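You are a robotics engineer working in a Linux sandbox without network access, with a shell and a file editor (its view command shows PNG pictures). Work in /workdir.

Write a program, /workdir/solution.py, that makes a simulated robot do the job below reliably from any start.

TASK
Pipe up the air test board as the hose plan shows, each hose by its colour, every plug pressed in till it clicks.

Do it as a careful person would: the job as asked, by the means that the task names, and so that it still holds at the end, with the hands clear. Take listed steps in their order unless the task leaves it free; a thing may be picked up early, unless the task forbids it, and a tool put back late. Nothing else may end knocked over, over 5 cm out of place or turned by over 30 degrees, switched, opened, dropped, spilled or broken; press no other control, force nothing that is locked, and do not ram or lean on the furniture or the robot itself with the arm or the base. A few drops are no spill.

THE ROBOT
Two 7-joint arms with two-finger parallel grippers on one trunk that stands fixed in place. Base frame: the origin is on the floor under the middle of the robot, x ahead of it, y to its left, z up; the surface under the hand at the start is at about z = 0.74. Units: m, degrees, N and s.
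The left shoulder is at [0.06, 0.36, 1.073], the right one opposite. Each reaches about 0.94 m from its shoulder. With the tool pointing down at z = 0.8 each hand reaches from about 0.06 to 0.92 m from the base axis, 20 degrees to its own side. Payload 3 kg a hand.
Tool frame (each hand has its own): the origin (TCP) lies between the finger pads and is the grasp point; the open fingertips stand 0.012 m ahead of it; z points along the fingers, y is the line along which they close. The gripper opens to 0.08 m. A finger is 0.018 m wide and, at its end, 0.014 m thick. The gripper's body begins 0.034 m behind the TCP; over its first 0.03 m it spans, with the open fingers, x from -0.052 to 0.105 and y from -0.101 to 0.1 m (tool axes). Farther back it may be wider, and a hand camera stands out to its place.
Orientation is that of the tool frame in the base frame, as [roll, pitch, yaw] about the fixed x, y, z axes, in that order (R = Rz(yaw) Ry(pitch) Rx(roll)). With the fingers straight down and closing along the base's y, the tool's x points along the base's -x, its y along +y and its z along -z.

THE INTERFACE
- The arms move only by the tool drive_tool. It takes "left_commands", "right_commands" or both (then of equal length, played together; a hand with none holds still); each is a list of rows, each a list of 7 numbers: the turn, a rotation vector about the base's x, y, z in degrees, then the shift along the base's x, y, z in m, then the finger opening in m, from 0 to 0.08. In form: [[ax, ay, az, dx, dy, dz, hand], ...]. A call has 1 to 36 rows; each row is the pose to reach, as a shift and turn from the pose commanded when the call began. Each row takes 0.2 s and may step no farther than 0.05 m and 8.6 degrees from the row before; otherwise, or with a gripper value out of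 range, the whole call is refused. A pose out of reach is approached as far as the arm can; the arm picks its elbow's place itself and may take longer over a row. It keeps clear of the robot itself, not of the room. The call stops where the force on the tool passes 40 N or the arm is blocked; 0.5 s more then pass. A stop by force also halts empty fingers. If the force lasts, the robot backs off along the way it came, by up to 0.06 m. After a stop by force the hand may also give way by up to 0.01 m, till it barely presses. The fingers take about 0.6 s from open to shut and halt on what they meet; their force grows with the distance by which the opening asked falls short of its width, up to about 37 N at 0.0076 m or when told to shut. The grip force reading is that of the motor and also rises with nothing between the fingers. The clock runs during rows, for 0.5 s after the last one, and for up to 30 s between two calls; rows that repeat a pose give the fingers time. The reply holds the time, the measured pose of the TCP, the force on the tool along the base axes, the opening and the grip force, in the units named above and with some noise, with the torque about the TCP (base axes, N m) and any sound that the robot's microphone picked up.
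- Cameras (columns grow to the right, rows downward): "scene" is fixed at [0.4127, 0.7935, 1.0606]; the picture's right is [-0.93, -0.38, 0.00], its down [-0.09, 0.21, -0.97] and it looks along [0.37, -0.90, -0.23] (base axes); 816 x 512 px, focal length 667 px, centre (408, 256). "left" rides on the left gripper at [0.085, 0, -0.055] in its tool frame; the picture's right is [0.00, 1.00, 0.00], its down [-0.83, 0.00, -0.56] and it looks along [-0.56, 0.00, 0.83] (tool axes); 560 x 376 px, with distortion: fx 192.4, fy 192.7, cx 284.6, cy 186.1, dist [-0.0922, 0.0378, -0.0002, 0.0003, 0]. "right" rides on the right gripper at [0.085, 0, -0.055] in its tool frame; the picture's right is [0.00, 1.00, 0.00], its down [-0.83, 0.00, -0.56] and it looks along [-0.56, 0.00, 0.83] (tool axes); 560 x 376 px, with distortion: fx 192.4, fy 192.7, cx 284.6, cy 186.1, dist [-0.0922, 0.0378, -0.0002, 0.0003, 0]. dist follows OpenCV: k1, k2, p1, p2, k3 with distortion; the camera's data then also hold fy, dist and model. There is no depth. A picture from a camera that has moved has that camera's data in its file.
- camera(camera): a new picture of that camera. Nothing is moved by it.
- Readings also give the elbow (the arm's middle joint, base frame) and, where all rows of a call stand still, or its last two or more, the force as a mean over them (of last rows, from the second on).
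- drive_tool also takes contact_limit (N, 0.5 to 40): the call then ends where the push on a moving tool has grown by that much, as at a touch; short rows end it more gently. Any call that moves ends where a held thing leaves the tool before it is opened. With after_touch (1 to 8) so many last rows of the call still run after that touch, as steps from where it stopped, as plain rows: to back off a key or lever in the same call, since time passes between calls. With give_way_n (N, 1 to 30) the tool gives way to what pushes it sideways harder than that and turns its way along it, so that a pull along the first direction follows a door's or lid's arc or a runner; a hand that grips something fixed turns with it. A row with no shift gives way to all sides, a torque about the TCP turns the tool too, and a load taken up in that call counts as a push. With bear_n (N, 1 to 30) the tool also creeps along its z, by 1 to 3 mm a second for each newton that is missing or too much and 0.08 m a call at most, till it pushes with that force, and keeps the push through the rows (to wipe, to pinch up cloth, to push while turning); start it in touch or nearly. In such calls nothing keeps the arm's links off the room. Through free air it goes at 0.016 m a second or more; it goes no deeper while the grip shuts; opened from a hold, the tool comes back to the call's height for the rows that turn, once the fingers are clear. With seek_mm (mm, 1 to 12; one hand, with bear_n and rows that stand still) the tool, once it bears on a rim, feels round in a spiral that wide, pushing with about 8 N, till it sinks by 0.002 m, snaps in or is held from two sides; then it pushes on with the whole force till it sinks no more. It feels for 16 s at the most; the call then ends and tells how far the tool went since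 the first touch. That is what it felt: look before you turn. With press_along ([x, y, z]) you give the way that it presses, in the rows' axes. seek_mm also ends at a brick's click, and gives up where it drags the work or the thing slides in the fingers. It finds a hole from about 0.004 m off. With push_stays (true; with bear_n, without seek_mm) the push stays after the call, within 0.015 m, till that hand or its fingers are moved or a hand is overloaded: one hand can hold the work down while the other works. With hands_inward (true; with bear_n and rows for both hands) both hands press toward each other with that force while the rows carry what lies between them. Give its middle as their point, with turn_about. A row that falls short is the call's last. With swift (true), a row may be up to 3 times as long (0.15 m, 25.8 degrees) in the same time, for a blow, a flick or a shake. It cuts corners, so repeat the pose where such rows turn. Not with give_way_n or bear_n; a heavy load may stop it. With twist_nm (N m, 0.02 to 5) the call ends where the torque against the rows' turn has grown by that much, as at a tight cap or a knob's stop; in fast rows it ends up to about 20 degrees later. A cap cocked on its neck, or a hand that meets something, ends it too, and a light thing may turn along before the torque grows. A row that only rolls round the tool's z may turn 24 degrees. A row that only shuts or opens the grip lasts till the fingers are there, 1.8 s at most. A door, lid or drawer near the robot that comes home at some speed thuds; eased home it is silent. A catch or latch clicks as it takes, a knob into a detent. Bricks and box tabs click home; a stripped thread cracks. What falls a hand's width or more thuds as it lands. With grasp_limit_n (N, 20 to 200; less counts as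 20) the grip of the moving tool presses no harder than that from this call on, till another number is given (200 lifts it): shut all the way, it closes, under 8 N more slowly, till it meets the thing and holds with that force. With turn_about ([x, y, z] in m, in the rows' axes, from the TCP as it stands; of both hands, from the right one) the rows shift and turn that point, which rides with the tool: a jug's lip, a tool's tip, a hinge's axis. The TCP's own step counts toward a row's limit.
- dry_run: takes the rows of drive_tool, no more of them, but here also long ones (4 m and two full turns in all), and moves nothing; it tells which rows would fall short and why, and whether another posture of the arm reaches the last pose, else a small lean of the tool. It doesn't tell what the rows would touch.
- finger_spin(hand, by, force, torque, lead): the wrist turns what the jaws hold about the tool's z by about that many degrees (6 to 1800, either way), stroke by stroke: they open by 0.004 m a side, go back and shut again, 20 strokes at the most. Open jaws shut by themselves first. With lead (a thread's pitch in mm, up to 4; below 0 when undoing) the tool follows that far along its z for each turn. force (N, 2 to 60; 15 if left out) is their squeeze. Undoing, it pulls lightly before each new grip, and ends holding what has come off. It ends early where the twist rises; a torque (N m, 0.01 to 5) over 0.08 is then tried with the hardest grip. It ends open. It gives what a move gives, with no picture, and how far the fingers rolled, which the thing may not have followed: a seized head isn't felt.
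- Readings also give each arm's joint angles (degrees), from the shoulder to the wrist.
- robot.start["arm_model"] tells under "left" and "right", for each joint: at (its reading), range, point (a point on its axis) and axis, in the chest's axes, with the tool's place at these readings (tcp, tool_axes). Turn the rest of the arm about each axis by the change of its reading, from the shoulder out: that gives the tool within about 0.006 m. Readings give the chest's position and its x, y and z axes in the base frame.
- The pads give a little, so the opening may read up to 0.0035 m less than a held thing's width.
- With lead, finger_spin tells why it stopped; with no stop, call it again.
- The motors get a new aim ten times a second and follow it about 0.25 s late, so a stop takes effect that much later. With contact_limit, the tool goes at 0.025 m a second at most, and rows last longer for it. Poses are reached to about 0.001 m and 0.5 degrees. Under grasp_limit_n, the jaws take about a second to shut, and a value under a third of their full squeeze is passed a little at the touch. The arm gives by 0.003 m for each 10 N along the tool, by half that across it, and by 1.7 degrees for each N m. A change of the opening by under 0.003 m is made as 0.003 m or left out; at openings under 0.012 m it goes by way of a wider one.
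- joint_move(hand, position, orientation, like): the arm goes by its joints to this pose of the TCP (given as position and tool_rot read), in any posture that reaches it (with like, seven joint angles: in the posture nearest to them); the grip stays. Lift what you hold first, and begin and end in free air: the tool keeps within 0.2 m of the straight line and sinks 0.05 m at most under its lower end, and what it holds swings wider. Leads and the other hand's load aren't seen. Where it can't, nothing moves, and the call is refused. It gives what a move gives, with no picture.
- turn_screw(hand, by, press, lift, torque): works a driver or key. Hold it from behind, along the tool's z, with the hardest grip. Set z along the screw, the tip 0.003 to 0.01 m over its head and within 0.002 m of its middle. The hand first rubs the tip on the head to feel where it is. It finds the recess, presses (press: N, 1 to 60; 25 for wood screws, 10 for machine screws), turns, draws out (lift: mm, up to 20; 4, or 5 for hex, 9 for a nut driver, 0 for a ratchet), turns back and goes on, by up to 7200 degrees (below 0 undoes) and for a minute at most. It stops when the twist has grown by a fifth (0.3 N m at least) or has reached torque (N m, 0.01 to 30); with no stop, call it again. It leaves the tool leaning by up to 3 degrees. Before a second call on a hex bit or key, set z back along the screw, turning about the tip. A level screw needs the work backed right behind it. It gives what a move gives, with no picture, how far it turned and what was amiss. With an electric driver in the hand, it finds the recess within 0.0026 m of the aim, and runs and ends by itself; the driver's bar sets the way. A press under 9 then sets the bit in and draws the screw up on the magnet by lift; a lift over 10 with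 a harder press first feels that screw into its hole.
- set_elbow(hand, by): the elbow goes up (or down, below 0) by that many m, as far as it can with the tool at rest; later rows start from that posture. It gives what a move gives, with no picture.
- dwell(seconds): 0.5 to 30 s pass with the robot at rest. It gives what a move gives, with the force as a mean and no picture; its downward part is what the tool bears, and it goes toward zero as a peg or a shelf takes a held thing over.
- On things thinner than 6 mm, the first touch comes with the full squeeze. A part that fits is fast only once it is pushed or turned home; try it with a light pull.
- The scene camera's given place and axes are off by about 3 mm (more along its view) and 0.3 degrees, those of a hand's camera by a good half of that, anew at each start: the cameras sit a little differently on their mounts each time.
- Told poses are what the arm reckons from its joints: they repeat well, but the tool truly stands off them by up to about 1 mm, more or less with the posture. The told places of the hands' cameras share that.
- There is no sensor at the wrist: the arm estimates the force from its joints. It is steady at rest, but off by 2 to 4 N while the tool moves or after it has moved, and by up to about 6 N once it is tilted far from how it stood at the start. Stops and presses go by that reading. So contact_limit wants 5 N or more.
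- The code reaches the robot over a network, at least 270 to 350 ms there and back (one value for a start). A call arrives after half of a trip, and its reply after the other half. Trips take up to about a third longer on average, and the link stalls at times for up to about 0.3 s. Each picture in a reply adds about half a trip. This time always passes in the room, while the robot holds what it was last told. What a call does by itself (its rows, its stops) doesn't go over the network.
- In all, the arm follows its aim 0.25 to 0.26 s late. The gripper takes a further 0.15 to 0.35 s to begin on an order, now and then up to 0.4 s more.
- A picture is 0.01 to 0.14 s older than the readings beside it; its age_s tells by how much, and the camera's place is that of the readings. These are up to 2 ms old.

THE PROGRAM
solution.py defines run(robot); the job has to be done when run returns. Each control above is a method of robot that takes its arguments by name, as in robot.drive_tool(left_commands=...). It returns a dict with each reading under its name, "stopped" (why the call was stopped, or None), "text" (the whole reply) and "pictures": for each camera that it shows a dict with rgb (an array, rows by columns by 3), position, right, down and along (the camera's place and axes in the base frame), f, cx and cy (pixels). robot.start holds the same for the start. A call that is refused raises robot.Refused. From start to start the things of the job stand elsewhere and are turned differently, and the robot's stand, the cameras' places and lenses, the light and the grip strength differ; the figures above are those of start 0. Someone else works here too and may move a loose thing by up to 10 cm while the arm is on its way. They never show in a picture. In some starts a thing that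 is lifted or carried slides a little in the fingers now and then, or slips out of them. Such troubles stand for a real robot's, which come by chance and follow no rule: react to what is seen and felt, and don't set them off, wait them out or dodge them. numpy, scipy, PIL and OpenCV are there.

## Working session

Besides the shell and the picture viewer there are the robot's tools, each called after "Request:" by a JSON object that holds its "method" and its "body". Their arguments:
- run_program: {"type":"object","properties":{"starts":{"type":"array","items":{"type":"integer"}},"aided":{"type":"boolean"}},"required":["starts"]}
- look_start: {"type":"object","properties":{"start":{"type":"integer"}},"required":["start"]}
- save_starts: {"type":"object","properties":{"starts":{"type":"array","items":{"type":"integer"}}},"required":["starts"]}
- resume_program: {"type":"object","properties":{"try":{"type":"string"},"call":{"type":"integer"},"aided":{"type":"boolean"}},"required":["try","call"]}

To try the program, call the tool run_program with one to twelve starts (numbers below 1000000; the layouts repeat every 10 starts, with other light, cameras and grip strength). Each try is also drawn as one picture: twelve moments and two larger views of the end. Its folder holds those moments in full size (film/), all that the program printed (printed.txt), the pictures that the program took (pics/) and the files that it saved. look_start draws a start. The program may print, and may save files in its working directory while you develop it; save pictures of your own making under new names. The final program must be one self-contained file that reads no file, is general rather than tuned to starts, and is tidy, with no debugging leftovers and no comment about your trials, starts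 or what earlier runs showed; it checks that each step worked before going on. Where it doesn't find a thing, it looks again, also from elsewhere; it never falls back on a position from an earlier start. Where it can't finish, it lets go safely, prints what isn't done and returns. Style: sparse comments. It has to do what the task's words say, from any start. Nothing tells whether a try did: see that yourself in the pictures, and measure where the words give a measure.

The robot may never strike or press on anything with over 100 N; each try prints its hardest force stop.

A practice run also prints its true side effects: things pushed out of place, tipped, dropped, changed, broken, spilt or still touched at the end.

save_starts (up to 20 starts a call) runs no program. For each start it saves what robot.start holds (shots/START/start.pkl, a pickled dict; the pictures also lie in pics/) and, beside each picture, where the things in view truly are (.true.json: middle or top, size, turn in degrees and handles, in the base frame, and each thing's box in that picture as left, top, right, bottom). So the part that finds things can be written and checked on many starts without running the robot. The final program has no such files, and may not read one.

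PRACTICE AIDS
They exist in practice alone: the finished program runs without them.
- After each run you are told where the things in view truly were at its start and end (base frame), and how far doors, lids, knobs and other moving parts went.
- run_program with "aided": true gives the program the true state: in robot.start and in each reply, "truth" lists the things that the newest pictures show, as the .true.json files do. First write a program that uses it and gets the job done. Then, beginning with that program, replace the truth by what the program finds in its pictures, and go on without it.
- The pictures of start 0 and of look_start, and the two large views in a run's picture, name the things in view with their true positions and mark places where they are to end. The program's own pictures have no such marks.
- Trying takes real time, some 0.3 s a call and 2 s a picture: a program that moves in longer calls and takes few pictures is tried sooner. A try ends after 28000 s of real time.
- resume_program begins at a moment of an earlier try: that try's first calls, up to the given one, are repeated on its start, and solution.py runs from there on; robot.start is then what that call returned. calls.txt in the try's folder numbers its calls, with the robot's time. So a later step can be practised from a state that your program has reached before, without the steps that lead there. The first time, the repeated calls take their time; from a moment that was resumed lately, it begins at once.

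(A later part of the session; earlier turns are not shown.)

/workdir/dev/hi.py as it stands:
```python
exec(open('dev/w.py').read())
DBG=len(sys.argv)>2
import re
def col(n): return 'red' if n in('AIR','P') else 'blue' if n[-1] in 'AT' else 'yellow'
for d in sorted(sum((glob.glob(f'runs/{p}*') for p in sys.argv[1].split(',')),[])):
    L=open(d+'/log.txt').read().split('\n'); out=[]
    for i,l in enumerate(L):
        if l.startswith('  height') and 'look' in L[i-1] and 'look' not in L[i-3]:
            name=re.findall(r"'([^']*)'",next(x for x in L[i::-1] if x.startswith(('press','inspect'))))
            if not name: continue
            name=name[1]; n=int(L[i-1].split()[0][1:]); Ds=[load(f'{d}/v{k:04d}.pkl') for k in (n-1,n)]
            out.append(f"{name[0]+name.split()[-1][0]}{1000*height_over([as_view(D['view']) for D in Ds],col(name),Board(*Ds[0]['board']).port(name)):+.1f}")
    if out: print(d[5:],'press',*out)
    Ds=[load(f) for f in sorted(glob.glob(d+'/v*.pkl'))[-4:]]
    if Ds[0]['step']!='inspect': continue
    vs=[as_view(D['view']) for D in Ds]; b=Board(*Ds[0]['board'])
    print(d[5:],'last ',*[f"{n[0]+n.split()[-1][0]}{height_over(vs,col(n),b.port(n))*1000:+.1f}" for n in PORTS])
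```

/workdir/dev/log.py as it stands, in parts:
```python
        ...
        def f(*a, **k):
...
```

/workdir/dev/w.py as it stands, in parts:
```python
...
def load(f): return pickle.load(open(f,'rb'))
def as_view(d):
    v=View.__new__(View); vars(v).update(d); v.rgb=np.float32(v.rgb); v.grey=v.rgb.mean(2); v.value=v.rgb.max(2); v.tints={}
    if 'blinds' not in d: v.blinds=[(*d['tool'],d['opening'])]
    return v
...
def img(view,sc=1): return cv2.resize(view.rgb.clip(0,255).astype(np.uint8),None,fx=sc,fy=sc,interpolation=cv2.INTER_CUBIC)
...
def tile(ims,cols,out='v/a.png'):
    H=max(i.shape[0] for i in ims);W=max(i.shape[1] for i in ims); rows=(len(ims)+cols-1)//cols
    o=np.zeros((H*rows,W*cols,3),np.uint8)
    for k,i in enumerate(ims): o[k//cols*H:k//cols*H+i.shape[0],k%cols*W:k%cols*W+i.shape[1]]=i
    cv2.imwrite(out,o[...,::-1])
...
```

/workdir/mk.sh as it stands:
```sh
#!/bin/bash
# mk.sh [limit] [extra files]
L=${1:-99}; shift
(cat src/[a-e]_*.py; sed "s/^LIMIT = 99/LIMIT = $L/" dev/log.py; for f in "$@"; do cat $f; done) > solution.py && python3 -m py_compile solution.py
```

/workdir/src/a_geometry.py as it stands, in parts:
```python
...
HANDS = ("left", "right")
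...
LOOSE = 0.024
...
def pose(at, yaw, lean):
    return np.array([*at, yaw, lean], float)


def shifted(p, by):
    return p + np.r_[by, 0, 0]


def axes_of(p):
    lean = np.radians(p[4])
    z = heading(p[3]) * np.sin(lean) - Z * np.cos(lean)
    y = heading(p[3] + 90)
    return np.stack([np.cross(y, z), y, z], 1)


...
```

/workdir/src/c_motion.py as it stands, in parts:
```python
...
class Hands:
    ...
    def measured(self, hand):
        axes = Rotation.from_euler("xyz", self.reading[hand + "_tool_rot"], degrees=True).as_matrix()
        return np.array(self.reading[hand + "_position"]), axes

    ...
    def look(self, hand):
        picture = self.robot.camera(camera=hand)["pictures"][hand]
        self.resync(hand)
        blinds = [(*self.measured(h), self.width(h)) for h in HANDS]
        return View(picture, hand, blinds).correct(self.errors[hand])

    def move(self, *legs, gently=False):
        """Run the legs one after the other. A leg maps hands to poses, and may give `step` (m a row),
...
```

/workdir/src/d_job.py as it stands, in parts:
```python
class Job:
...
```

```bash
cd /workdir && timeout 550 python3 dev/hi.py 026
```

```text
026_start40 press SO-0.2 3A-0.1 SB-1.0 3B-0.1 GO+0.3 1A-0.4 PO-0.1 2A-0.1 PB-0.4 2B-0.2 GB-1.6 1B-0.3 AA+0.8 PP-0.2
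026_start40 last  SO-0.1 SB-0.5 GO-0.8 PO-1.2 PB-0.5 GB-0.9 1A-0.5 2A-1.0 3A+0.1 1B-1.0 2B-0.7 3B-0.8 AA-0.8 PP-1.0
026_start41 press SO-1.1 3A-0.8 SB+2.2 SB-0.9 3B-0.3 GO-0.6 1A-0.6 PO-0.5 2A-0.7 PB+0.0 2B-0.7 GB-0.8 1B-0.6 AA-1.0 PP-0.4
026_start41 last  SO-0.0 SB-0.5 GO-0.5 PO-1.0 PB-1.0 GB-0.2 1A-0.3 2A-1.0 3A-0.7 1B-1.0 2B-1.2 3B-0.2 AA+0.0 PP-0.7
026_start42 press SO-1.0 3A+0.6 SB-0.6 3B-0.0 GO-0.3 1A-0.2 PO-0.2 2A-0.2 PB-0.6 2B+0.1 GB-0.4 1B-0.2 AA-0.1 PP+3.7 PP-0.2
026_start42 last  SO-0.4 SB-0.3 GO-0.8 PO-0.1 PB+0.3 GB-0.2 1A-0.5 2A+0.4 3A+0.2 1B-0.4 2B-0.4 3B-0.2 AA-0.6 PP-0.1
026_start43 press SO-0.8 3A+0.3 SB+0.0 3B-0.1 GO-0.3 1A-0.1 PO-1.2 2A+0.5 PB-0.3 2B-0.2 GB-1.7 1B-0.4 AA+0.2 PP-0.3
026_start43 last  SO-0.7 SB-1.0 GO-1.3 PO-0.9 PB-0.0 GB-0.9 1A-1.1 2A-0.4 3A+0.5 1B-0.9 2B-1.0 3B-0.6 AA-0.7 PP-1.0
026_start44 press SO-1.1 3A-0.5 SB-1.5 3B+0.1 GO-0.5 1A-0.0 PO-0.5 2A-0.2 PB+0.3 2B-0.1 GB-1.5 1B-0.5 AA-0.3 PP-0.3
026_start44 last  SO-0.9 SB-0.4 GO-0.1 PO-1.1 PB-0.1 GB-0.4 1A-0.4 2A-0.7 3A+0.2 1B-0.4 2B-1.2 3B-0.1 AA+0.2 PP-0.3
026_start45 press SO-0.7 3A-0.4 SB+0.0 3B-0.5 GO-0.3 1A-0.3 PO-0.4 2A-0.4 PB-0.1 2B-0.7 GB-1.0 1B+0.0 AA-0.3 PP-0.2
026_start45 last  SO-0.5 SB-0.3 GO+0.1 PO-0.6 PB-0.5 GB-0.3 1A-0.7 2A+0.3 3A+0.1 1B-0.4 2B-0.7 3B-0.0 AA+0.0 PP-0.3
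026_start46 press SO-1.1 3A-0.4 SO-1.0 3A-0.5 SB+0.0 3B-0.6 GO-0.2 1A-0.2 PO-0.4 2A+0.0 PB+0.0 2B-0.7 GB-1.1 1B+0.2 AA+0.4 PP-0.3
026_start46 last  SO-0.2 SB-0.1 GO-0.5 PO+0.1 PB+0.2 GB+0.2 1A-0.4 2A-0.0 3A+0.2 1B-0.1 2B-0.4 3B-0.2 AA-0.2 PP-0.4
026_start47 press SO-0.9 3A-0.7 SB+6.3 SB-0.5 3B-0.6 GO-0.6 1A-0.5 PO-0.7 2A-0.3 PB-0.4 2B-0.4 GB-0.5 1B-0.6 AA-0.4 PP-0.9
026_start47 last  SO-0.4 SB+0.2 GO-0.7 PO-0.5 PB-0.4 GB-0.4 1A-0.4 2A+0.0 3A-1.1 1B-0.3 2B-0.5 3B-0.6 AA-0.7 PP-0.5
026_start48 press SO-1.2 3A-0.7 SB-0.9 3B-0.3 GO-0.6 1A-0.0 PO+0.0 2A-0.5 PB-0.4 2B-0.6 GB-1.4 1B-0.2 AA-0.4 PP-0.5
026_start48 last  SO-0.7 SB+0.0 GO-0.1 PO-1.1 PB-0.4 GB-0.5 1A-0.2 2A-0.1 3A+1.0 1B-0.4 2B-0.7 3B+0.1 AA-0.7 PP-0.6
026_start49 press SO-1.3 3A-0.8 SB-0.7 3B-0.8 GO-0.6 1A-0.0 PO-0.5 2A-0.6 PB-0.0 2B-0.7 GB-0.6 1B+0.3 AA-1.1 PP-0.0
026_start49 last  SO-1.6 SB-0.3 GO-0.6 PO-0.8 PB-0.3 GB-0.6 1A-0.7 2A-0.6 3A+0.1 1B-0.9 2B-0.9 3B-0.4 AA-1.1 PP-0.5
026_start57 press SO-0.9 3A-0.2 SB-1.0 3B-0.8 GO-0.1 1A-0.7 PO-0.4 2A-0.4 PB-0.4 2B-0.3 GB-1.0 1B-0.5 AA-0.5 PP-0.8
026_start57 last  SO-0.2 SB-0.2 GO-0.4 PO-1.0 PB+0.1 GB-0.0 1A-0.3 2A-0.6 3A+0.2 1B-0.8 2B-0.5 3B-0.3 AA-0.7 PP-0.1
026_start59 press SO-1.3 3A-0.5 SO-1.0 3A-0.4 SB-0.7 3B-0.7 GO-0.4 1A-0.9
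```

```bash
cd /workdir && cat dev/L.sh dev/M.sh; dev/L.sh 026_start59 33 90 230
```

```text
#!/bin/bash
awk -v a=$2 -v b=$3 '{ if (match($0,/^  #[0-9]+/)) n=substr($0,4,RLENGTH-3)+0; if (n>=a && n<=b && $0 !~ /look/) print }' runs/$1/log.txt | sed -E 's/ q\[[^]]*\]//g; s/ t[0-9]+ / /' | cut -c1-${4:-130}
#!/bin/bash
# M.sh run from to hand : compact log of one hand
o=$([ "$4" = l ] && echo r || echo l)
dev/L.sh $1 $2 $3 300 | sed -E "s/gap[0-9-]+ room[0-9-]+ need[0-9]+ //; s/ +/ /g; s/ $o \[[^]]*\] y[^ ]* l[^ ]* F\[[^]]*\] w[0-9.]+//" | cut -c1-${5:-110}
  #33 gap13 room12 need211 r [707.2  12.3 858.4] y-0 l10 F[ 1 -1 -1] w13.0 
  #34 gap13 room57 need208 l [831.7  90.7 918. ] y-70 l40 F[1 3 0] w12.6 r [803.4 -38.2 860.1] y25 l15 F[1 1 0] w13.0 
  measured True at [-5.6  1.2 14.6] angle 15.7 side -0.0 tip [ 0.7  1.2 37.2] score 0.83
enter ['right', 'SLIDE OUT'] after #36
  #37 gap17 room23 need197 r [803.5 -39.3 830.3] y25 l16 F[-3 -2  6] w13.0 
press ['right', 'SLIDE OUT'] after #37
  #38 gap35 room7 need209 r [803.3 -39.2 824.2] y25 l17 F[-3 -1 20] w13.0 
  #39 gap47 room3 need212 r [803.8 -39.1 819.9] y25 l17 F[ 0  1 20] w13.0  heard: snap
  #40 gap38 room-3 need200 r [804.3 -39.  820.1] y25 l16 F[ 0  1 -1] w23.8 
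  height -1.3
  #43 gap19 room9 need200 r [791.9 -57.6 894. ] y25 l14 F[ 0  4 -6] w23.8 stopped in row 3 (right hand): the force on the tool changed by as much as was asked; the commanded pose now lies on the row's line, as far along as the too
back_off [] after #43
TROUBLE stopped in row 3 (right hand): the force on the tool changed by as much as was asked; the commanded pose now lies on the row's line, as far along as the tool got
  #44 gap30 room46 need200 r [791.8 -57.7 894. ] y25 l14 F[ 0  3 -6] w23.8 
  #45 gap30 room46 need200 l [831.6  89.9 917.9] y-70 l40 F[ 0  0 -1] w12.6 r [791.9 -57.7 894. ] y25 l14 F[ 0  3 -6] w23.8 
  #46 gap47 room73 need200 r [ 690.3 -460.5 1032.6] y-0 l1 F[ 1  0 -1] w23.8  heard: pop, thud
insert ['left', '3 A'] after #46
  #47 gap106 room42 need255 l [ 696.4 -165.1  854.5] y-10 l44 F[0 4 1] w12.6 
  #48 gap45 room131 need220 r [ 776.6 -297.3  920.5] y80 l33 F[ 0 -1  0] w80.0 
  measured True at [-0.4 -0.5 11.5] angle 44.5 side 0.0 tip [16.  -0.5 28.3] score 0.89
enter ['left', '3 A'] after #50
sweep ['left', '3 A'] after #50
  #51 gap55 room15 need231 l [ 697.1 -165.   832.7] y-10 l44 F[-1  3 -2] w12.6 r [ 775.7 -311.7  920.9] y80 l32 F[2 0 0] w80.0 
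  #52 gap69 room17 need216 l [ 698.2 -164.4  825.2] y-10 l44 F[-2  8  6] w12.6 
press ['left', '3 A'] after #52
  #53 gap79 room1 need215 l [ 697.6 -164.1  815.5] y-10 l45 F[ 2  5 15] w12.6  heard: snap
  #54 gap79 room-2 need0 l [ 697.2 -164.8  815.7] y-10 l44 F[ 0  3 -3] w23.7 
  height -0.5
  #57 gap78 room17 need0 l [ 633.  -120.4  960.4] y-10 l44 F[ 2  4 -4] w23.7 
  #58 gap130 room141 need0 l [ 689.8  458.9 1029.7] y0 l-0 F[ 0  1 -1] w23.7 r [ 690.  -459.3 1029.9] y-0 l0 F[ 0  0 -1] w80.0 
  #59 gap130 room141 need0 l [ 690.2  460.1 1029.7] y-0 l-0 F[-1  0  2] w23.7 r [ 689.5 -459.2 1030.6] y0 l0 F[-1 -1 -1] w80.0 
inspect [] after #59
  #60 gap69 room122 need0 l [733.4  73.7 974. ] y0 l5 F[ 0  2 -1] w79.5 r [ 733.4 -195.2  973.3] y-0 l5 F[ 0 -1 -1] w80.0 
  #63 gap68 room119 need0 l [743.4  88.9 973.5] y-70 l20 F[ 1  2 -1] w79.5 r [ 743.5 -210.8  973.7] y70 l20 F[1 0 1] w80.0 
  height -0.6
  #66 gap280 room145 need0 l [ 689.5  459.9 1030.4] y-0 l0 F[-2  0 -1] w79.5 r [ 689.3 -459.5 1030.6] y0 l-0 F[0 0 0] w80.0 
  open {'3 B', '2 B', 'SLIDE OUT', 'PUSHER OUT', 'AIR', 'GATE BACK', '2 A', 'PUSHER BACK', '1 A', '1 B', 'P', 'GATE OUT', 'SLIDE BACK'}
unplug ['3 A'] after #66
  #67 gap719 room284 need0 l [ 689.6  459.6 1030.5] y-0 l0 F[-1  0 -1] w23.8 
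  #68 gap114 room93 need0 l [ 663.6 -158.8  939. ] y-10 l27 F[ 0  3 -1] w23.8 
  #69 gap120 room27 need0 l [ 663.4 -159.1  848.6] y-10 l47 F[-1  3 -3] w23.8 
  #70 gap183 room4 need0 l [ 696.  -164.2  818.1] y-10 l47 F[-1  2 -1] w23.8 
  #71 gap192 room-1 need0 l [ 695.9 -164.2  818.2] y-10 l47 F[-1  3 -1] w12.5 
  #72 gap154 room17 need0 l [ 696.3 -164.   867.6] y-10 l47 F[ 0  5 -3] w12.8  heard: pop
catch ['right'] after #72
hoist ['left'] after #72
  #73 gap96 room89 need0 l [ 680.3 -164.4 1156.8] y-10 l18 F[-2  1 -2] w12.8  left hand out of reach, approached as far as the arm can: row 9 (row 9: the arm is stretched; short by 0.033 m and 3.0 degrees)
back_off [] after #73
TROUBLE the left hand fell short
  #74 gap115 room284 need0 r [ 689.4 -459.6 1030.5] y0 l-0 F[ 0 -1 -1] w80.0 
  #75 gap115 room284 need0 l [ 680.5 -164.6 1157.1] y-10 l18 F[ 0  2 -3] w12.8 r [ 689.5 -459.6 1030.4] y0 l-0 F[ 1 -1  0] w80.0 
catch ['right'] after #75
hoist ['left'] after #75
  #76 gap135 room387 need0 l [ 679.7 -163.4 1158.1] y-10 l18 F[ 0  0 -3] w12.8  left hand out of reach, approached as far as the arm can: row 1 (row 1: the arm is stretched; short by 0.032 m and 3.0 degrees)
back_off [] after #76
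TROUBLE the left hand fell short
  #77 gap116 room284 need0 r [ 689.4 -459.5 1030.5] y0 l-0 F[ 1 -1 -1] w80.0 
  #78 gap116 room284 need0 l [ 679.8 -163.5 1158.3] y-10 l18 F[ 0  0 -3] w12.8 r [ 689.4 -459.5 1030.5] y0 l-0 F[ 1 -1 -1] w80.0 
lay_down [] after #78
hoist ['left'] after #78
  #79 gap136 room387 need0 l [ 678.9 -163.5 1160.3] y-10 l18 F[ 0  0 -4] w12.8  left hand out of reach, approached as far as the arm can: row 1 (row 1: the arm is stretched; short by 0.03 m and 3.0 degrees)
  #80 gap117 room284 need0 l [ 679.  -163.4 1160.4] y-10 l18 F[ 0  0 -4] w49.8 r [ 689.5 -459.5 1030.5] y0 l-0 F[ 1 -1 -1] w49.9  heard: thud
back_off [] after #80
TROUBLE the left hand fell short
  #81 gap117 room284 need0 l [ 679.  -163.4 1160.4] y-10 l18 F[ 0  1 -4] w49.8 r [ 689.5 -459.5 1030.5] y0 l-0 F[ 1 -1 -1] w49.9 
  #82 gap117 room284 need0 l [ 679.  -163.4 1160.4] y-10 l18 F[ 0  1 -4] w49.8 r [ 689.5 -459.5 1030.5] y0 l-0 F[ 1 -1 -1] w49.9 
  #83 gap148 room284 need0 l [ 689.6  460.7 1030.2] y-0 l-0 F[1 1 1] w49.8 
inspect [] after #83
  #84 gap69 room171 need0 l [733.8  73.7 973.3] y-0 l5 F[-1  3  0] w79.8 r [ 733.1 -195.7  973.9] y0 l5 F[ 1 -1  0] w80.0 
  #87 gap68 room169 need0 l [743.7  89.  973.6] y-70 l20 F[ 1  2 -2] w79.8 r [ 743.2 -210.3  973.9] y70 l20 F[ 1 -1  0] w80.0 
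  #90 gap280 room182 need0 l [ 689.7  460.7 1030.8] y-0 l-0 F[0 0 2] w79.8 r [ 689.3 -458.9 1031.2] y-0 l0 F[ 0 -1  0] w80.0 
```

```bash
cd /workdir && dev/L.sh 026_start46 33 66 230; cat dev/see4.py
```

```text
  #33 gap13 room57 need209 l [802.7  19.4 859.2] y-25 l15 F[-4  1  1] w12.9 r [ 831.4 -109.5  918.3] y70 l40 F[ 1  0 -1] w12.6 
  measured True at [-5.7  0.3 14.7] angle 17.0 side -0.1 tip [ 1.2  0.3 37.1] score 0.78
enter ['left', 'SLIDE OUT'] after #35
  #36 gap16 room22 need197 l [802.2  19.4 830.2] y-25 l17 F[-4  2 10] w12.9 
press ['left', 'SLIDE OUT'] after #36
  #37 gap34 room6 need209 l [802.3  19.3 824.2] y-25 l18 F[-4  3 23] w12.9 
  #38 gap46 room4 need211 l [802.2  19.2 820.2] y-25 l18 F[ 1  0 18] w12.9  heard: snap
  #39 gap36 room-2 need200 l [802.5  19.2 820.3] y-25 l17 F[-2  2  2] w23.9 
  height -1.1
  #42 gap17 room12 need200 l [791.7  38.2 898.1] y-25 l16 F[-3 -2 -3] w23.9 stopped in row 3 (left hand): the force on the tool changed by as much as was asked; the commanded pose now lies on the row's line, as far along as the to
back_off [] after #42
TROUBLE stopped in row 3 (left hand): the force on the tool changed by as much as was asked; the commanded pose now lies on the row's line, as far along as the tool got
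  #43 gap29 room50 need200 l [792.5  38.4 898.2] y-25 l17 F[-3 -3 -4] w23.9 
  #44 gap29 room50 need200 l [792.5  38.4 898.3] y-25 l17 F[-3 -3 -4] w23.9 r [ 831.4 -108.4  918.3] y70 l40 F[2 1 0] w12.6 
  #45 gap45 room77 need200 l [ 690.9  460.4 1032.3] y-0 l1 F[-2 -2  1] w23.9  heard: pop, thud
insert ['right', '3 A'] after #45
  #46 gap379 room43 need255 r [ 696.6 -117.4  854.9] y10 l45 F[0 0 2] w13.0 
  #47 gap49 room64 need220 l [777.2  19.3 920.7] y-80 l33 F[ 0 -1  2] w79.9 
  measured True at [-0.2  0.2 10.9] angle 56.2 side -0.0 tip [19.4  0.2 24. ] score 0.86
  #50 gap81 room98 need214 l [ 689.7  459.3 1030.3] y0 l1 F[-2 -1  0] w79.9 
  #51 gap376 room25 need256 r [ 695.9 -116.3  852.7] y-0 l56 F[0 0 2] w12.9 
  #52 gap48 room64 need220 l [775.1  18.  918.2] y-80 l32 F[-2  0  1] w79.9 
  measured True at [-0.1  0.2 10.4] angle 55.5 side 0.0 tip [19.3  0.2 23.7] score 0.74
enter ['right', '3 A'] after #54
sweep ['right', '3 A'] after #54
  #55 gap55 room7 need231 l [775.4  32.9 918.4] y-80 l32 F[-1  0  3] w79.9 r [ 696.2 -115.9  830.5] y0 l56 F[2 0 2] w12.9 
  #56 gap67 room16 need216 r [ 696.8 -115.7  822.9] y-0 l56 F[ 2 -1 10] w12.9 
press ['right', '3 A'] after #56
  #57 gap75 room-0 need218 r [ 695.8 -116.   813.5] y-0 l57 F[ 7 -2 22] w12.9  heard: snap
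  #58 gap76 room-1 need0 r [ 695.4 -115.2  813.8] y-0 l56 F[ 2 -1  2] w23.9 
  height -0.5
  #61 gap75 room19 need0 r [ 626.5 -155.3  953.7] y-0 l55 F[0 1 0] w23.9 
  #62 gap116 room84 need0 l [ 689.1  459.7 1030.1] y0 l0 F[-1 -1  2] w79.9 r [ 689.6 -460.5 1030.2] y0 l-0 F[ 0  0 -2] w23.9 
  #63 gap116 room84 need0 l [ 689.1  459.7 1030.2] y0 l0 F[0 0 1] w79.9 r [ 689.5 -459.6 1030.1] y-0 l-0 F[ 0 -2  1] w23.9 
inspect [] after #63
  #64 gap69 room122 need0 l [732.5 122.8 972.6] y0 l5 F[-1  0  2] w79.9 r [ 733.5 -147.3  972.9] y0 l5 F[0 0 0] w79.9 
# see4.py cols scale run:call ...  whole views, upright
exec(open('dev/w.py').read())
ims=[]; sc=float(sys.argv[2])
for a in sys.argv[3:]:
    run,n=a.split(':'); run=glob.glob('runs/'+run+'*')[0]; fs=sorted(f for f in glob.glob(run+'/v*.pkl') if int(f[-8:-4])>=int(n))
    if not fs: continue
    D=load(fs[0]); v=as_view(D['view']); im=img(v,sc)[::-1,::-1].copy()
    cv2.putText(im,f"{run[9:]}:{int(fs[0][-8:-4])} {v.hand} {D['step']}",(4,14),0,0.5,(0,255,0),1); ims.append(im)
tile(ims,int(sys.argv[1]))
```

```bash
cd /workdir && rm -f v/a.png; python3 dev/see4.py 2 1.5 026_start59:41 026_start59:42 026_start46:40 026_start46:41; grep -h -A4 "press \[.*SLIDE OUT" runs/026_start4*/log.txt | head -0; for s in 40 41 42 43 44 45 47 48 49 57; do grep -A12 "press \[.*SLIDE OUT" runs/026_start$s/log.txt | grep -A1 height | head -2 | tail -1 | sed -E 's/ q\[[^]]*\]//g' | cut -c1-140; done
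```

```text
  #43 t104 gap18 room12 need199 r [794.7 -82.6 971.5] y25 l18 F[ 1 -1 -3] w24.1 
  #43 t104 gap17 room11 need200 r [796.1 -81.4 971.8] y25 l15 F[-1  0 -1] w24.1 
  #42 t103 gap17 room10 need197 r [795.7 -81.9 974.2] y25 l13 F[ 0  2 -1] w24.0 
  #43 t108 gap18 room12 need198 r [792.8 -82.5 971.6] y25 l19 F[ 1 -2  0] w23.8 
  #43 t103 gap16 room12 need200 l [791.9  65.6 972.1] y-25 l16 F[ 0 -1 -2] w23.7 
  #44 t107 gap18 room13 need197 r [793.2 -82.5 972.3] y25 l18 F[ 1  1 -1] w24.1 
  #43 t107 gap18 room10 need199 l [795.  115.3 974.5] y-25 l13 F[0 1 0] w23.9 
  #43 t106 gap17 room11 need198 r [ 794.9 -131.5  974.1] y25 l15 F[-1  0  0] w23.8 
  #43 t104 gap17 room12 need200 r [794.3 -83.6 976.4] y25 l15 F[0 0 1] w23.9 
  #42 t106 gap17 room12 need199 l [794.5 114.5 974.2] y-25 l17 F[-1  0  0] w24.0 
```

View /workdir/v/a.png

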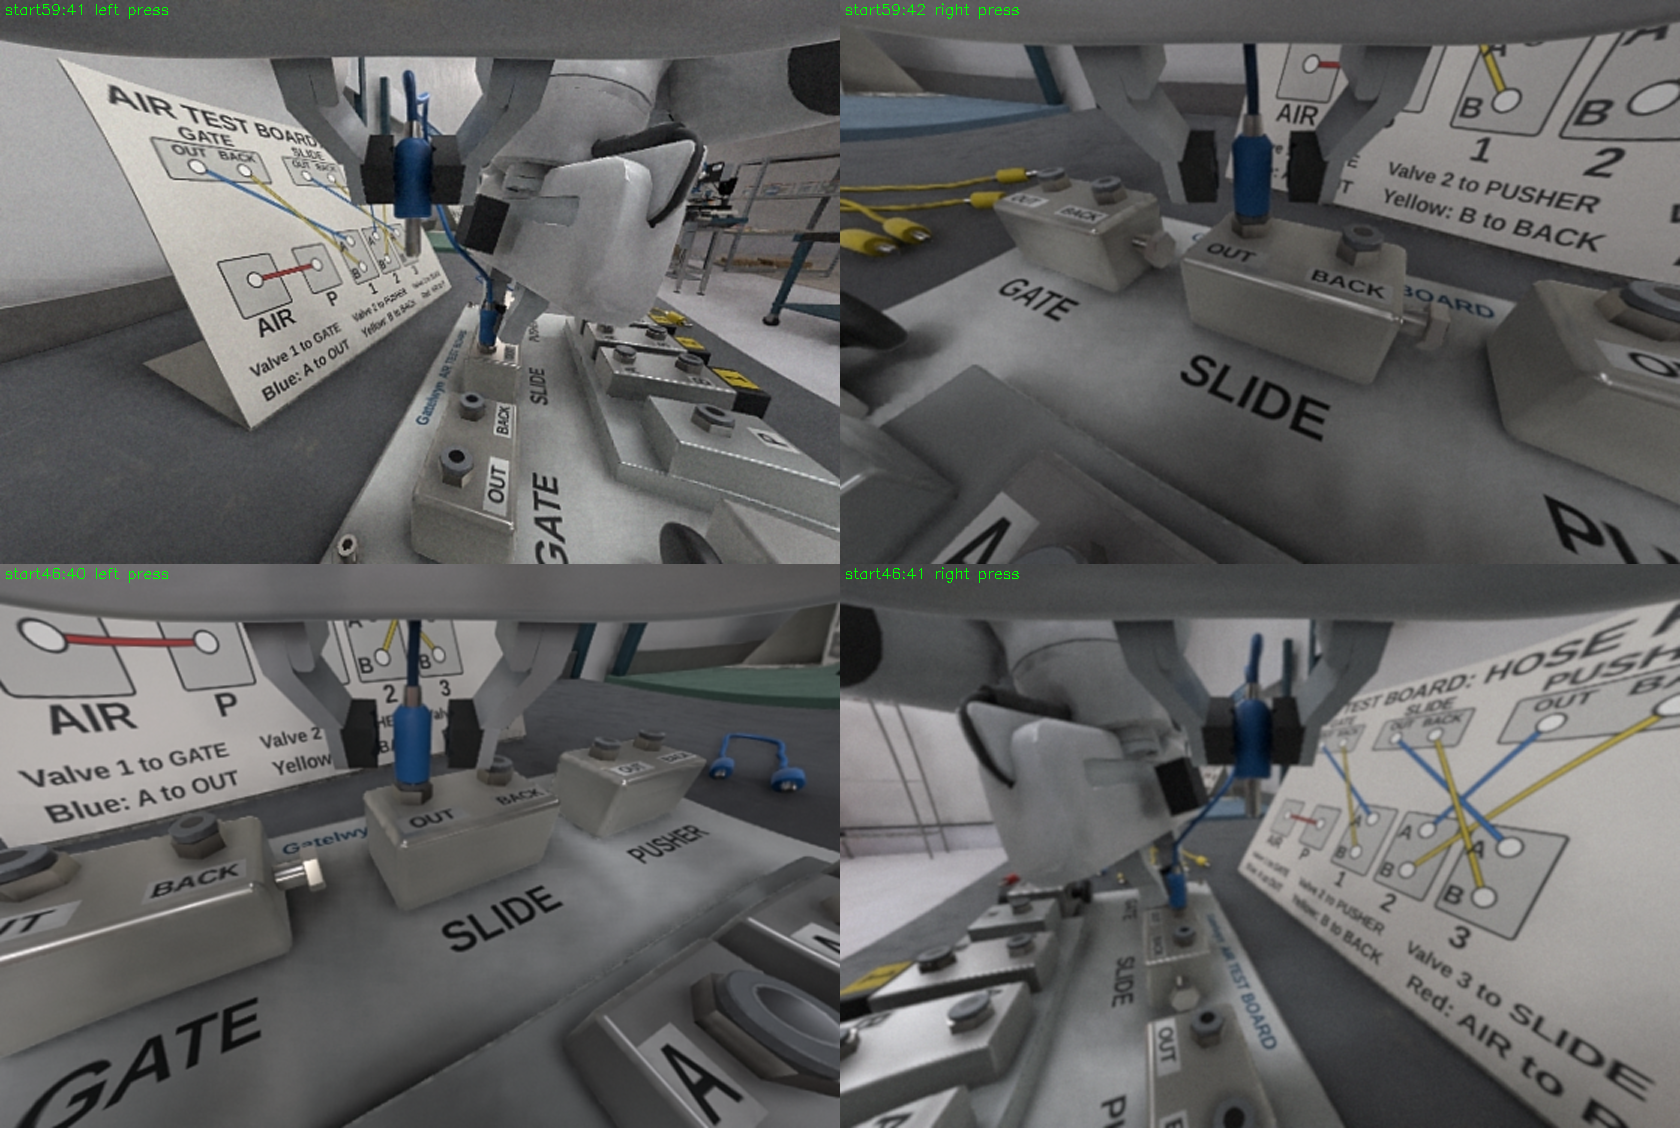

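```bash
cd /workdir && cat dev/w.py; cat > dev/see6.py <<'E'
# see6.py cols half scale run:call ... crop about the image's upper middle
exec(open('dev/w.py').read())
ims=[]; sc=float(sys.argv[2])
for a in sys.argv[3:]:
    run,n=a.split(':'); run=glob.glob('runs/'+run+'*')[0]; fs=sorted(f for f in glob.glob(run+'/v*.pkl') if int(f[-8:-4])>=int(n))
    D=load(fs[0]); v=as_view(D['view']); im=img(v,sc)[::-1,::-1].copy()
    h,w=im.shape[:2]; im=im[:int(h*0.68),int(w*0.3):int(w*0.7)].copy()
    cv2.putText(im,f"{run[9:]}:{int(fs[0][-8:-4])} {v.hand}",(4,14),0,0.5,(0,255,0),1); ims.append(im)
tile(ims,int(sys.argv[1]))
E
rm -f v/a.png; python3 dev/see6.py 3 2.6 026_start59:41 026_start46:41 026_start40:41 026_start44:42 026_start49:41 026_start47:42; cat src/a_geometry.py
```

```text
import sys,pickle,time,glob,json
exec(''.join(open(f).read() for f in sorted(glob.glob('src/[a-e]_*.py'))))
np.set_printoptions(precision=2,suppress=True,linewidth=170)
def load(f): return pickle.load(open(f,'rb'))
def as_view(d):
    v=View.__new__(View); vars(v).update(d); v.rgb=np.float32(v.rgb); v.grey=v.rgb.mean(2); v.value=v.rgb.max(2); v.tints={}
    if 'blinds' not in d: v.blinds=[(*d['tool'],d['opening'])]
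    return v
def survey(k):
    D=load(f'runs/011_start{k}/look.pkl'); return [as_view(d) for d in D['views']],D
def img(view,sc=1): return cv2.resize(view.rgb.clip(0,255).astype(np.uint8),None,fx=sc,fy=sc,interpolation=cv2.INTER_CUBIC)
def dots(im,view,pts,sc=1,col=(0,255,0),r=1.5):
    for u in (view.project(np.array(pts).reshape(-1,3))+0.5)*sc-0.5: cv2.circle(im,tuple(int(round(x*16)) for x in u),int(r*16),col,-1,cv2.LINE_AA,4)
    return im
def draw(view,plugs,sc=1,im=None):
    im=img(view,sc) if im is None else im
    for p in plugs:
        pts,n=outline(view,p.at,p.axis)
        if len(pts): dots(im,view,pts,sc,r=0.5)
        u=(view.project(tip_of(p))+0.5)*sc-0.5; cv2.circle(im,tuple(int(round(x)) for x in u),2,(255,0,255),-1); cv2.putText(im,'%.2f'%p.score,tuple(int(x) for x in u),0,0.4,(255,255,255))
    return im
def tile(ims,cols,out='v/a.png'):
    H=max(i.shape[0] for i in ims);W=max(i.shape[1] for i in ims); rows=(len(ims)+cols-1)//cols
    o=np.zeros((H*rows,W*cols,3),np.uint8)
    for k,i in enumerate(ims): o[k//cols*H:k//cols*H+i.shape[0],k%cols*W:k%cols*W+i.shape[1]]=i
    cv2.imwrite(out,o[...,::-1])
def fitted(k):
    vs,D=survey(k); b,E=load('v/boards.pkl')[k]
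    return [v.correct(E[v.hand]) for v in vs],Board(*b['origin'],b['yaw']),E

class Fake:
    Refused=KeyError
    def __init__(s,k): s.start=load(f'shots/{k}/start.pkl')
def job_of(k):
    j=Job(Fake(k)); vs,j.board,j.hands.errors=fitted(k); j.sign=Sign(*load('v/signs.pkl')[k]); return j,vs
"""Pipe up the air test board.

One hand lifts a hose by a plug, the other catches the plug that dangles, and each presses its
plug home: first the cylinder end, then the valve end.

A pose is (x, y, z, yaw, lean): the fingers close level, and point `lean` degrees from straight
down toward the heading `yaw`. A held plug stands upright when the lean equals its grip angle.
"""
import contextlib
import functools
import itertools
import re
from collections import Counter, namedtuple

import cv2
import numpy as np
from scipy.optimize import least_squares
from scipy.spatial.transform import Rotation

HANDS = ("left", "right")
OTHER = {"left": "right", "right": "left"}
SIDE = {"left": 1, "right": -1}
COLOURS = ("blue", "yellow", "red")
X, Y, Z = np.eye(3)
MM = 0.001
TABLE = 0.74

# The board's make, in mm from the mouth of port 1 B. The cylinders' ports stand in the order of
# work: from the middle outward, so that slack hoses do not settle on a port that is still to do.
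PORT_HEIGHT = 0.058
PORTS = {
    "SLIDE OUT": (148, 20), "SLIDE BACK": (148, -22), "GATE OUT": (148, 140),
    "PUSHER OUT": (148, -100), "PUSHER BACK": (148, -142), "GATE BACK": (148, 98),
    "1 A": (42, 0), "2 A": (42, -56), "3 A": (42, -112),
    "1 B": (0, 0), "2 B": (0, -56), "3 B": (0, -112),
    "AIR": (20, 136), "P": (20, 66),
}
PLATE = (-48, 201, -192, 177, -58, -47)
ANVIL = (-13, 41, 46, 84, -58, -9)
BLOCKS = (
    PLATE, ANVIL, (-35, 55, -131, 22, -58, -9), (-25, 60, 110, 157, -58, -8),
    (121, 162, -178, 156, -58, -9),
)
SHEET = (0, 302, -211, 211, -150, 0)

# The plug's make, along its axis from the middle: tip, and the barrel's rims with their radii.
TIP = 0.0235
RIMS = ((0.0095, 0.0061), (0.0084, 0.007), (-0.0145, 0.007), (-0.0171, 0.005))
# Where colour meets metal, by the way to the metal and the rims that may form the edge.
BANDS = ((1, (*RIMS[:2], (0.0095, 0.003))), (-1, (*RIMS[2:], (-0.0171, 0.004))), (1, ((-TIP, 0.0033),)))
SEAT = 0.010
GRIP = np.array([-0.001, 0, 0.012])
FINGERTIP = np.array([0.009, 0, 0.012])
HANG = {"blue": 0.26, "yellow": 0.26, "red": 0.145}
LOOSE = 0.024

Plug = namedtuple("Plug", "at axis score")


class Trouble(Exception):
    """A step did not work out."""


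class OutOfReach(Trouble):
    """A hand fell short of its pose."""


def unit(v):
    return v / (np.linalg.norm(v, axis=-1, keepdims=True) + 1e-12)


def heading(yaw):
    return np.array([np.cos(np.radians(yaw)), np.sin(np.radians(yaw)), 0.0])


def yaw_of(v):
    return np.degrees(np.arctan2(v[1], v[0]))


def turned(vector):
    return cv2.Rodrigues(np.asarray(vector, float))[0]


def turn_of(matrix):
    return Rotation.from_matrix(matrix).as_rotvec()


def pose(at, yaw, lean):
    return np.array([*at, yaw, lean], float)


def shifted(p, by):
    return p + np.r_[by, 0, 0]


def axes_of(p):
    lean = np.radians(p[4])
    z = heading(p[3]) * np.sin(lean) - Z * np.cos(lean)
    y = heading(p[3] + 90)
    return np.stack([np.cross(y, z), y, z], 1)


def carrying(point, at, yaw, lean):
    """The pose that brings a point of the tool to a place."""
    p = pose(at, yaw, lean)
    return shifted(p, -axes_of(p) @ point)


def leaning(p, lean):
    return np.r_[p[:4], lean]


def wound(hand, yaw):
    """The heading as the wrist of that hand can wind to it."""
    return SIDE[hand] * ((SIDE[hand] * yaw + 150) % 360 - 150)


def grip_axis(angle):
    return np.array([np.sin(np.radians(angle)), 0.0, np.cos(np.radians(angle))])


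def grip_angle(plug):
    return np.degrees(np.arctan2(plug.axis[0], plug.axis[2]))


def slant_of(plug, yaw):
    """By how many degrees a hanging plug points toward that heading."""
    return np.degrees(np.arctan2(plug.axis @ heading(yaw), -plug.axis[2]))


def tip_of(plug):
    return plug.at + TIP * plug.axis


def grid(origin, across, up, us, vs):
    return origin + us[:, None, None] * across + vs[None, :, None] * up


class Board:
    def __init__(self, x, y, z, yaw, tilt=0):
        self.origin = np.array([x, y, z])
        self.yaw = yaw
        self.axes = turned(Z * np.radians(yaw)) @ turned(-Y * np.radians(tilt))

    def at(self, x, y, z=0):
        return self.origin + self.axes @ np.array([x, y, z]) * MM

    def port(self, name):
        return self.at(*PORTS[name])

    def local(self, points):
        return (points - self.origin) @ self.axes / MM


class Sign(Board):
    """The hose plan, a drawing of the board on a leaning sheet; the origin is its foot."""

    def __init__(self, x, y, yaw):
        super().__init__(x, y, TABLE + 0.002, yaw, 60)

    def port(self, name):
        return self.at(*(PORTS[name] * np.array([0.9, 1.072]) + [92.7, 5.9]))
```

View /workdir/v/a.png

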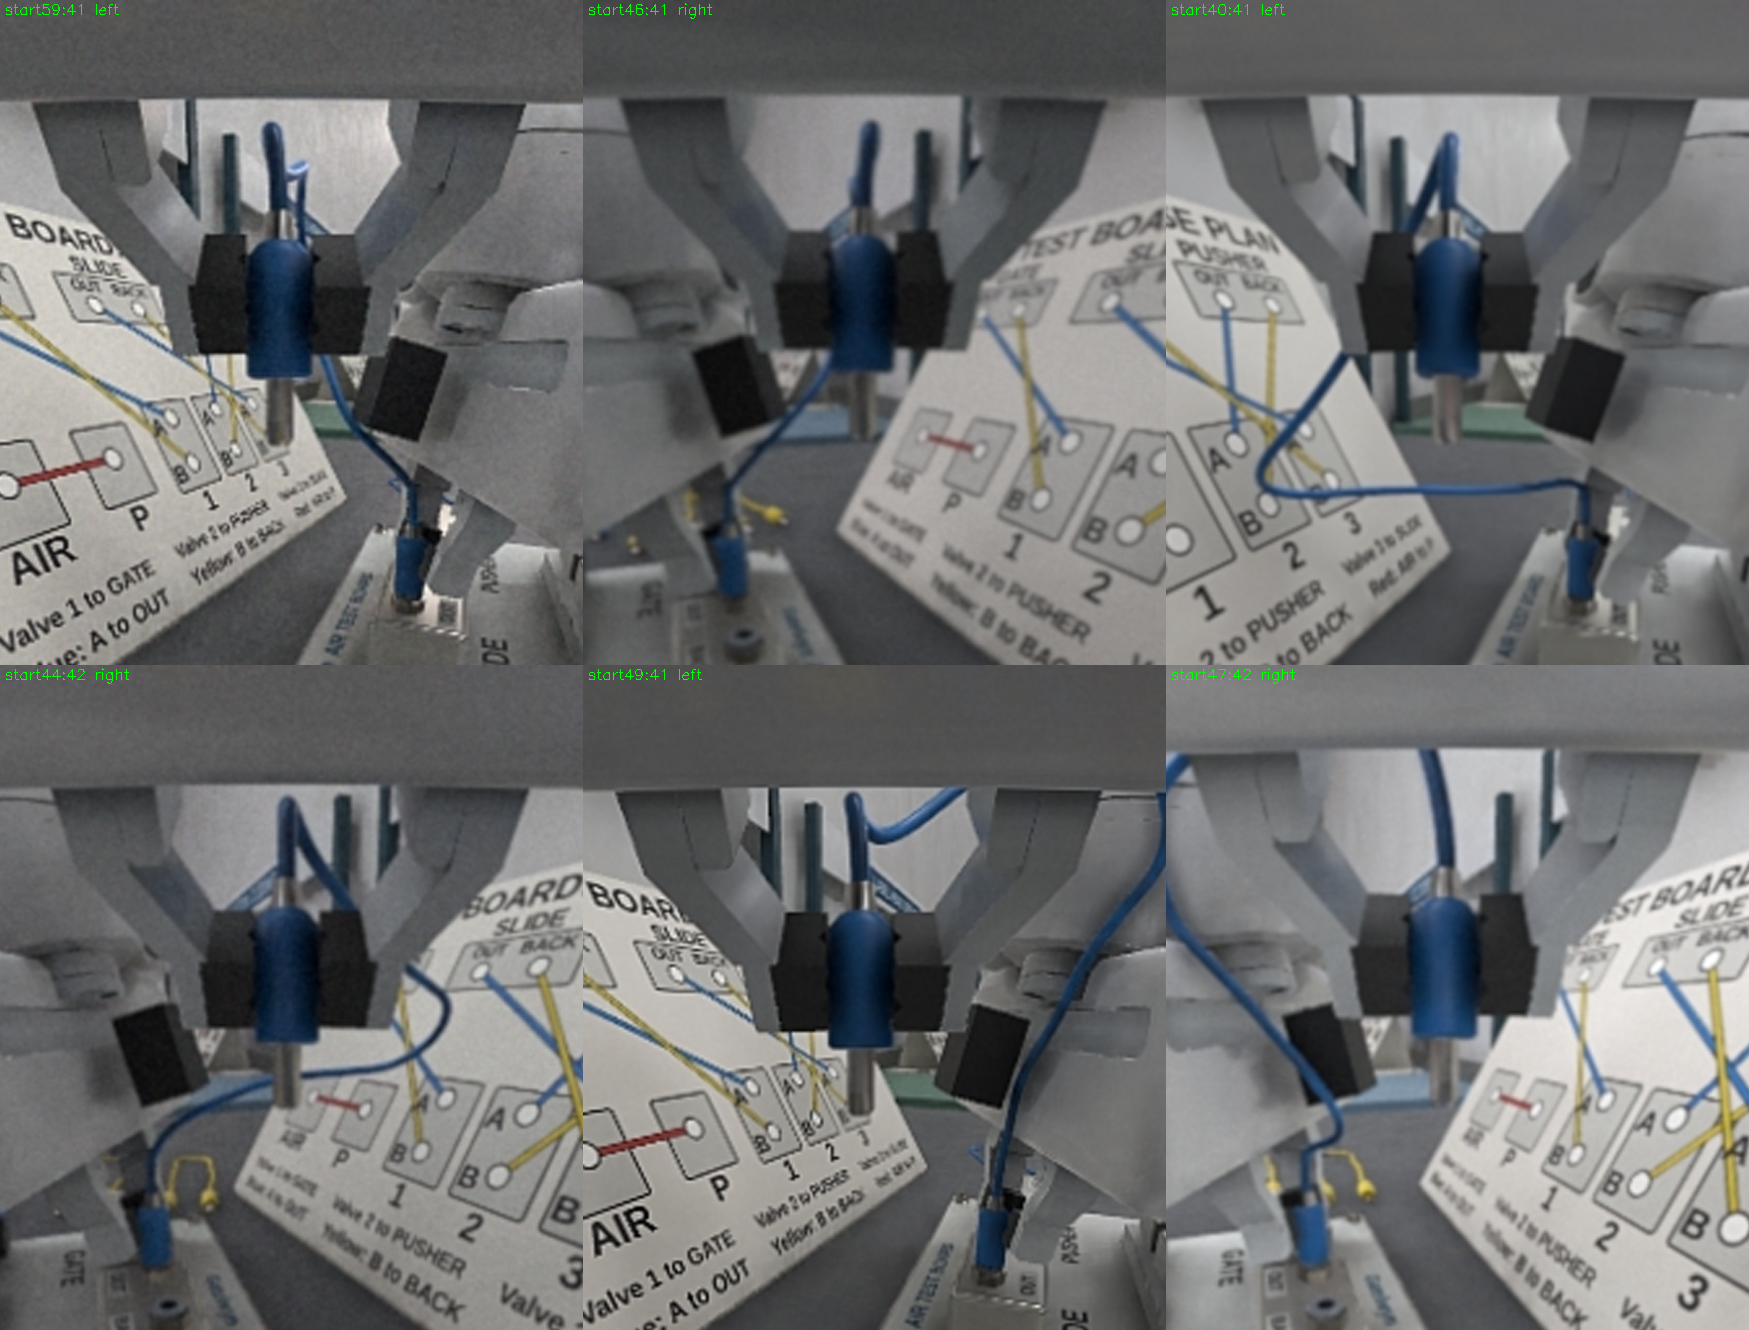

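```bash
cd /workdir && cp -r src v/src_026 && cat dev/resume.py; python3 dev/resume.py 026_start59 42; ls runs/026_start59/s00*.pkl; sed -n 38,46p runs/026_start59/calls.txt | cut -c1-200; cat src/b_vision.py | sed -n 1,80p
```

```text
# resume.py run call  -> prints a hook that restores the job's state
import sys,glob,pickle,base64
run=glob.glob('runs/'+sys.argv[1]+'*')[0]; n=int(sys.argv[2])
S=pickle.load(open(f'{run}/s{n:04d}.pkl','rb')); st=pickle.load(open('shots/0/start.pkl','rb'))
S['start']={k:st[k] for k in ('arm_model','chest position')}
print(f'''
import base64
_S = pickle.loads(base64.b64decode({base64.b64encode(pickle.dumps(S))!r}))
CALL0 = {n}
_arm = Arm.__init__
Arm.__init__ = lambda s, start, h: _arm(s, start if 'arm_model' in start else _S['start'], h)
_hands = Hands.__init__
def _hnew(s, robot):
    if 'left_position' not in robot.start:
        robot.start.update({{k: v for k, v in robot.dwell(seconds=0.5).items() if k != 'pictures'}})
    _hands(s, robot)
Hands.__init__ = _hnew
def HOOK(job):
    H = job.hands; H.aim, H.opening, H.errors = _S['aim'], _S['opening'], _S['errors']
    for h, x in _S['held'].items(): job.held[h] = x and Plug(*x)
    job.link, job.seated, job.plan = _S['link'], _S['seated'], _S['plan']
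    job.board, job.sign = Board(*_S['board']), Sign(*_S['sign'])
    for k, x in _S.get('extra', {{}}).items(): setattr(job, k, x)
    job.survey = lambda: None
''')
runs/026_start59/s0000.pkl
runs/026_start59/s0012.pkl
runs/026_start59/s0020.pkl
runs/026_start59/s0030.pkl
runs/026_start59/s0036.pkl
runs/026_start59/s0037.pkl
runs/026_start59/s0043.pkl
runs/026_start59/s0046.pkl
runs/026_start59/s0050.pkl
runs/026_start59/s0052.pkl
runs/026_start59/s0059.pkl
runs/026_start59/s0066.pkl
runs/026_start59/s0072.pkl
runs/026_start59/s0073.pkl
runs/026_start59/s0075.pkl
runs/026_start59/s0076.pkl
runs/026_start59/s0078.pkl
runs/026_start59/s0080.pkl
runs/026_start59/s0083.pkl
runs/026_start59/s0091.pkl
runs/026_start59/s0099.pkl
38 92.0 s drive_tool
39 93.7 s drive_tool
40 96.4 s drive_tool
41 96.8 s camera
42 97.3 s camera
43 102.4 s drive_tool
44 104.0 s drive_tool
45 105.1 s drive_tool
46 108.6 s drive_tool

class View:
    """A picture with its camera; `blinds` are the places, axes and openings of the hands in it."""

    def __init__(self, picture, hand=None, blinds=()):
        self.hand, self.blinds = hand, blinds
        rgb = picture["rgb"].astype(np.float32)
        cast = np.median(rgb[::4, ::4] / (rgb[::4, ::4].mean(2, keepdims=True) + 1), (0, 1))
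        self.rgb = rgb / np.clip(cast / cast.mean(), 0.85, 1.15)
        self.grey, self.value = self.rgb.mean(2), self.rgb.max(2)
        self.focal = np.array([picture["f"], picture.get("fy", picture["f"])])
        self.centre = np.array([picture["cx"], picture["cy"]])
        self.dist = np.array(picture.get("dist", np.zeros(5)), float)
        u, _, v = np.linalg.svd(np.array([picture[k] for k in ("right", "down", "along")], float))
        self.at, self.axes = self.told = np.array(picture["position"], float), u @ v
        self.tints = {}

    def correct(self, error, sway=np.zeros(6)):
        at, axes = self.told
        self.at = at + axes.T @ error[:3] + sway[:3]
        self.axes = turned(error[3:]) @ axes @ turned(sway[3:])
        return self

    def project(self, points):
        c = (points - self.at) @ self.axes.T
        depth = np.maximum(c[..., 2], 0.01)
        x, y = c[..., 0] / depth, c[..., 1] / depth
        k1, k2, p1, p2, k3 = self.dist
        r2 = np.minimum(x * x + y * y, 4.0)
        k = 1 + r2 * (k1 + r2 * (k2 + r2 * k3))
        u = x * k + 2 * p1 * x * y + p2 * (r2 + 2 * x * x)
        v = y * k + 2 * p2 * x * y + p1 * (r2 + 2 * y * y)
        return np.where(c[..., 2:] > 0.01, np.stack([u, v], -1) * self.focal + self.centre, -99.0)

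    def sample(self, image, points):
        return pixels(image, self.project(points))

    def sees(self, points):
        """Whether points lie in the picture and clear of the hands."""
        uv = self.project(points)
        seen = np.all((uv > 3) & (uv < np.array(self.grey.shape[::-1]) - 4), -1)
        for at, axes, opening in self.blinds:
            eye, ends = (self.at - at) @ axes, (points - at) @ axes
            for box in hand_boxes(opening)[:5] * MM:
                cuts = (box.reshape(3, 2) + [-0.0013, 0.0013] - eye[:, None]) / (ends - eye + 1e-9)[..., None]
                seen &= cuts.min(-1).max(-1).clip(0) > cuts.max(-1).min(-1).clip(None, 1)
        return seen

    def tint(self, colour):
        """How much of that colour each pixel holds: 0 for all greys."""
        if colour not in self.tints:
            r, g, b = np.moveaxis(self.rgb, 2, 0)
            if colour == "blue":
                tint = np.minimum(b - r, np.minimum(2.8 * (g - r), 2.6 * (b - g)))
            elif colour == "yellow":
                tint = np.minimum(r, g) - b
            else:
                tint = r - np.maximum(g, b) - 2 * np.maximum(g - b - 0.1 * r, 0)
            self.tints[colour] = tint
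        return self.tints[colour]

    def purity(self, colour):
        """About 1 on a hose or plug of that colour, whatever the light."""
        return self.tint(colour) / (0.62 * self.value + 8)


def pixels(image, uv):
    flat = uv.reshape(-1, uv.shape[-2], 2).astype(np.float32)
    return cv2.remap(image, flat, None, cv2.INTER_LINEAR).reshape(uv.shape[:-1])


def hand_boxes(opening):
    """The hand as boxes in mm along the tool's axes: fingers, body, cable box, wrist."""
    g = opening / 2 / MM
    return np.array([
        (-9, 9, g, g + 14.5, -9, 12), (-9, 9, -g - 14.5, -g, -9, 12),
        (-10, 10, g + 4, g + 26, -34, -14), (-10, 10, -g - 26, -g - 4, -34, -14),
        (-22, 22, -101, 100, -60, -34), (-31, 31, -101, 100, -100, -60),
        (-52, -22, -18, 18, -90, -44), (-45, 45, -45, 45, -260, -100),
    ])Traceback (most recent call last):
  File "/workdir/dev/resume.py", line 4, in <module>
    S=pickle.load(open(f'{run}/s{n:04d}.pkl','rb')); st=pickle.load(open('shots/0/start.pkl','rb'))
                  ~~~~^^^^^^^^^^^^^^^^^^^^^^^^^^^^
FileNotFoundError: [Errno 2] No such file or directory: 'runs/026_start59/s0042.pkl'
```

```bash
cd /workdir && python3 dev/resume.py 026_start59 37 | sed 's/^CALL0 = 37/CALL0 = 42/' > v/hook.py && cat > v/t1.py <<'E'
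def _work(job):
    H = job.hands
    H.reading = H.robot.dwell(seconds=0.5)
    job.held['right'] = None; job.seated.add('SLIDE OUT'); H.opening['right'] = LOOSE
    for h in HANDS: H.aim[h] = H.measured(h)
    def snap(k):
        from PIL import Image
        Image.fromarray(H.robot.camera(camera='scene')['pictures']['scene']['rgb']).save(f'sc{k}.png'); H.look('left')
    p = H.pose('right'); snap(0)
    clear = shifted(p, -0.035 * axes_of(p)[:, 2])
    job.move({'right': clear}, gently=True); snap(1)
    for k, s in enumerate((0.15, 0.3, 0.4)):
        try: job.move({'right': shifted(clear, s * np.array([0, -0.04, 0.12]))}, gently=True)
        except Trouble as t: print(t)
        snap(2 + k)
Job.work = _work
E
./mk.sh 99 v/hook.py v/t1.py
```

```text
(no output)
```

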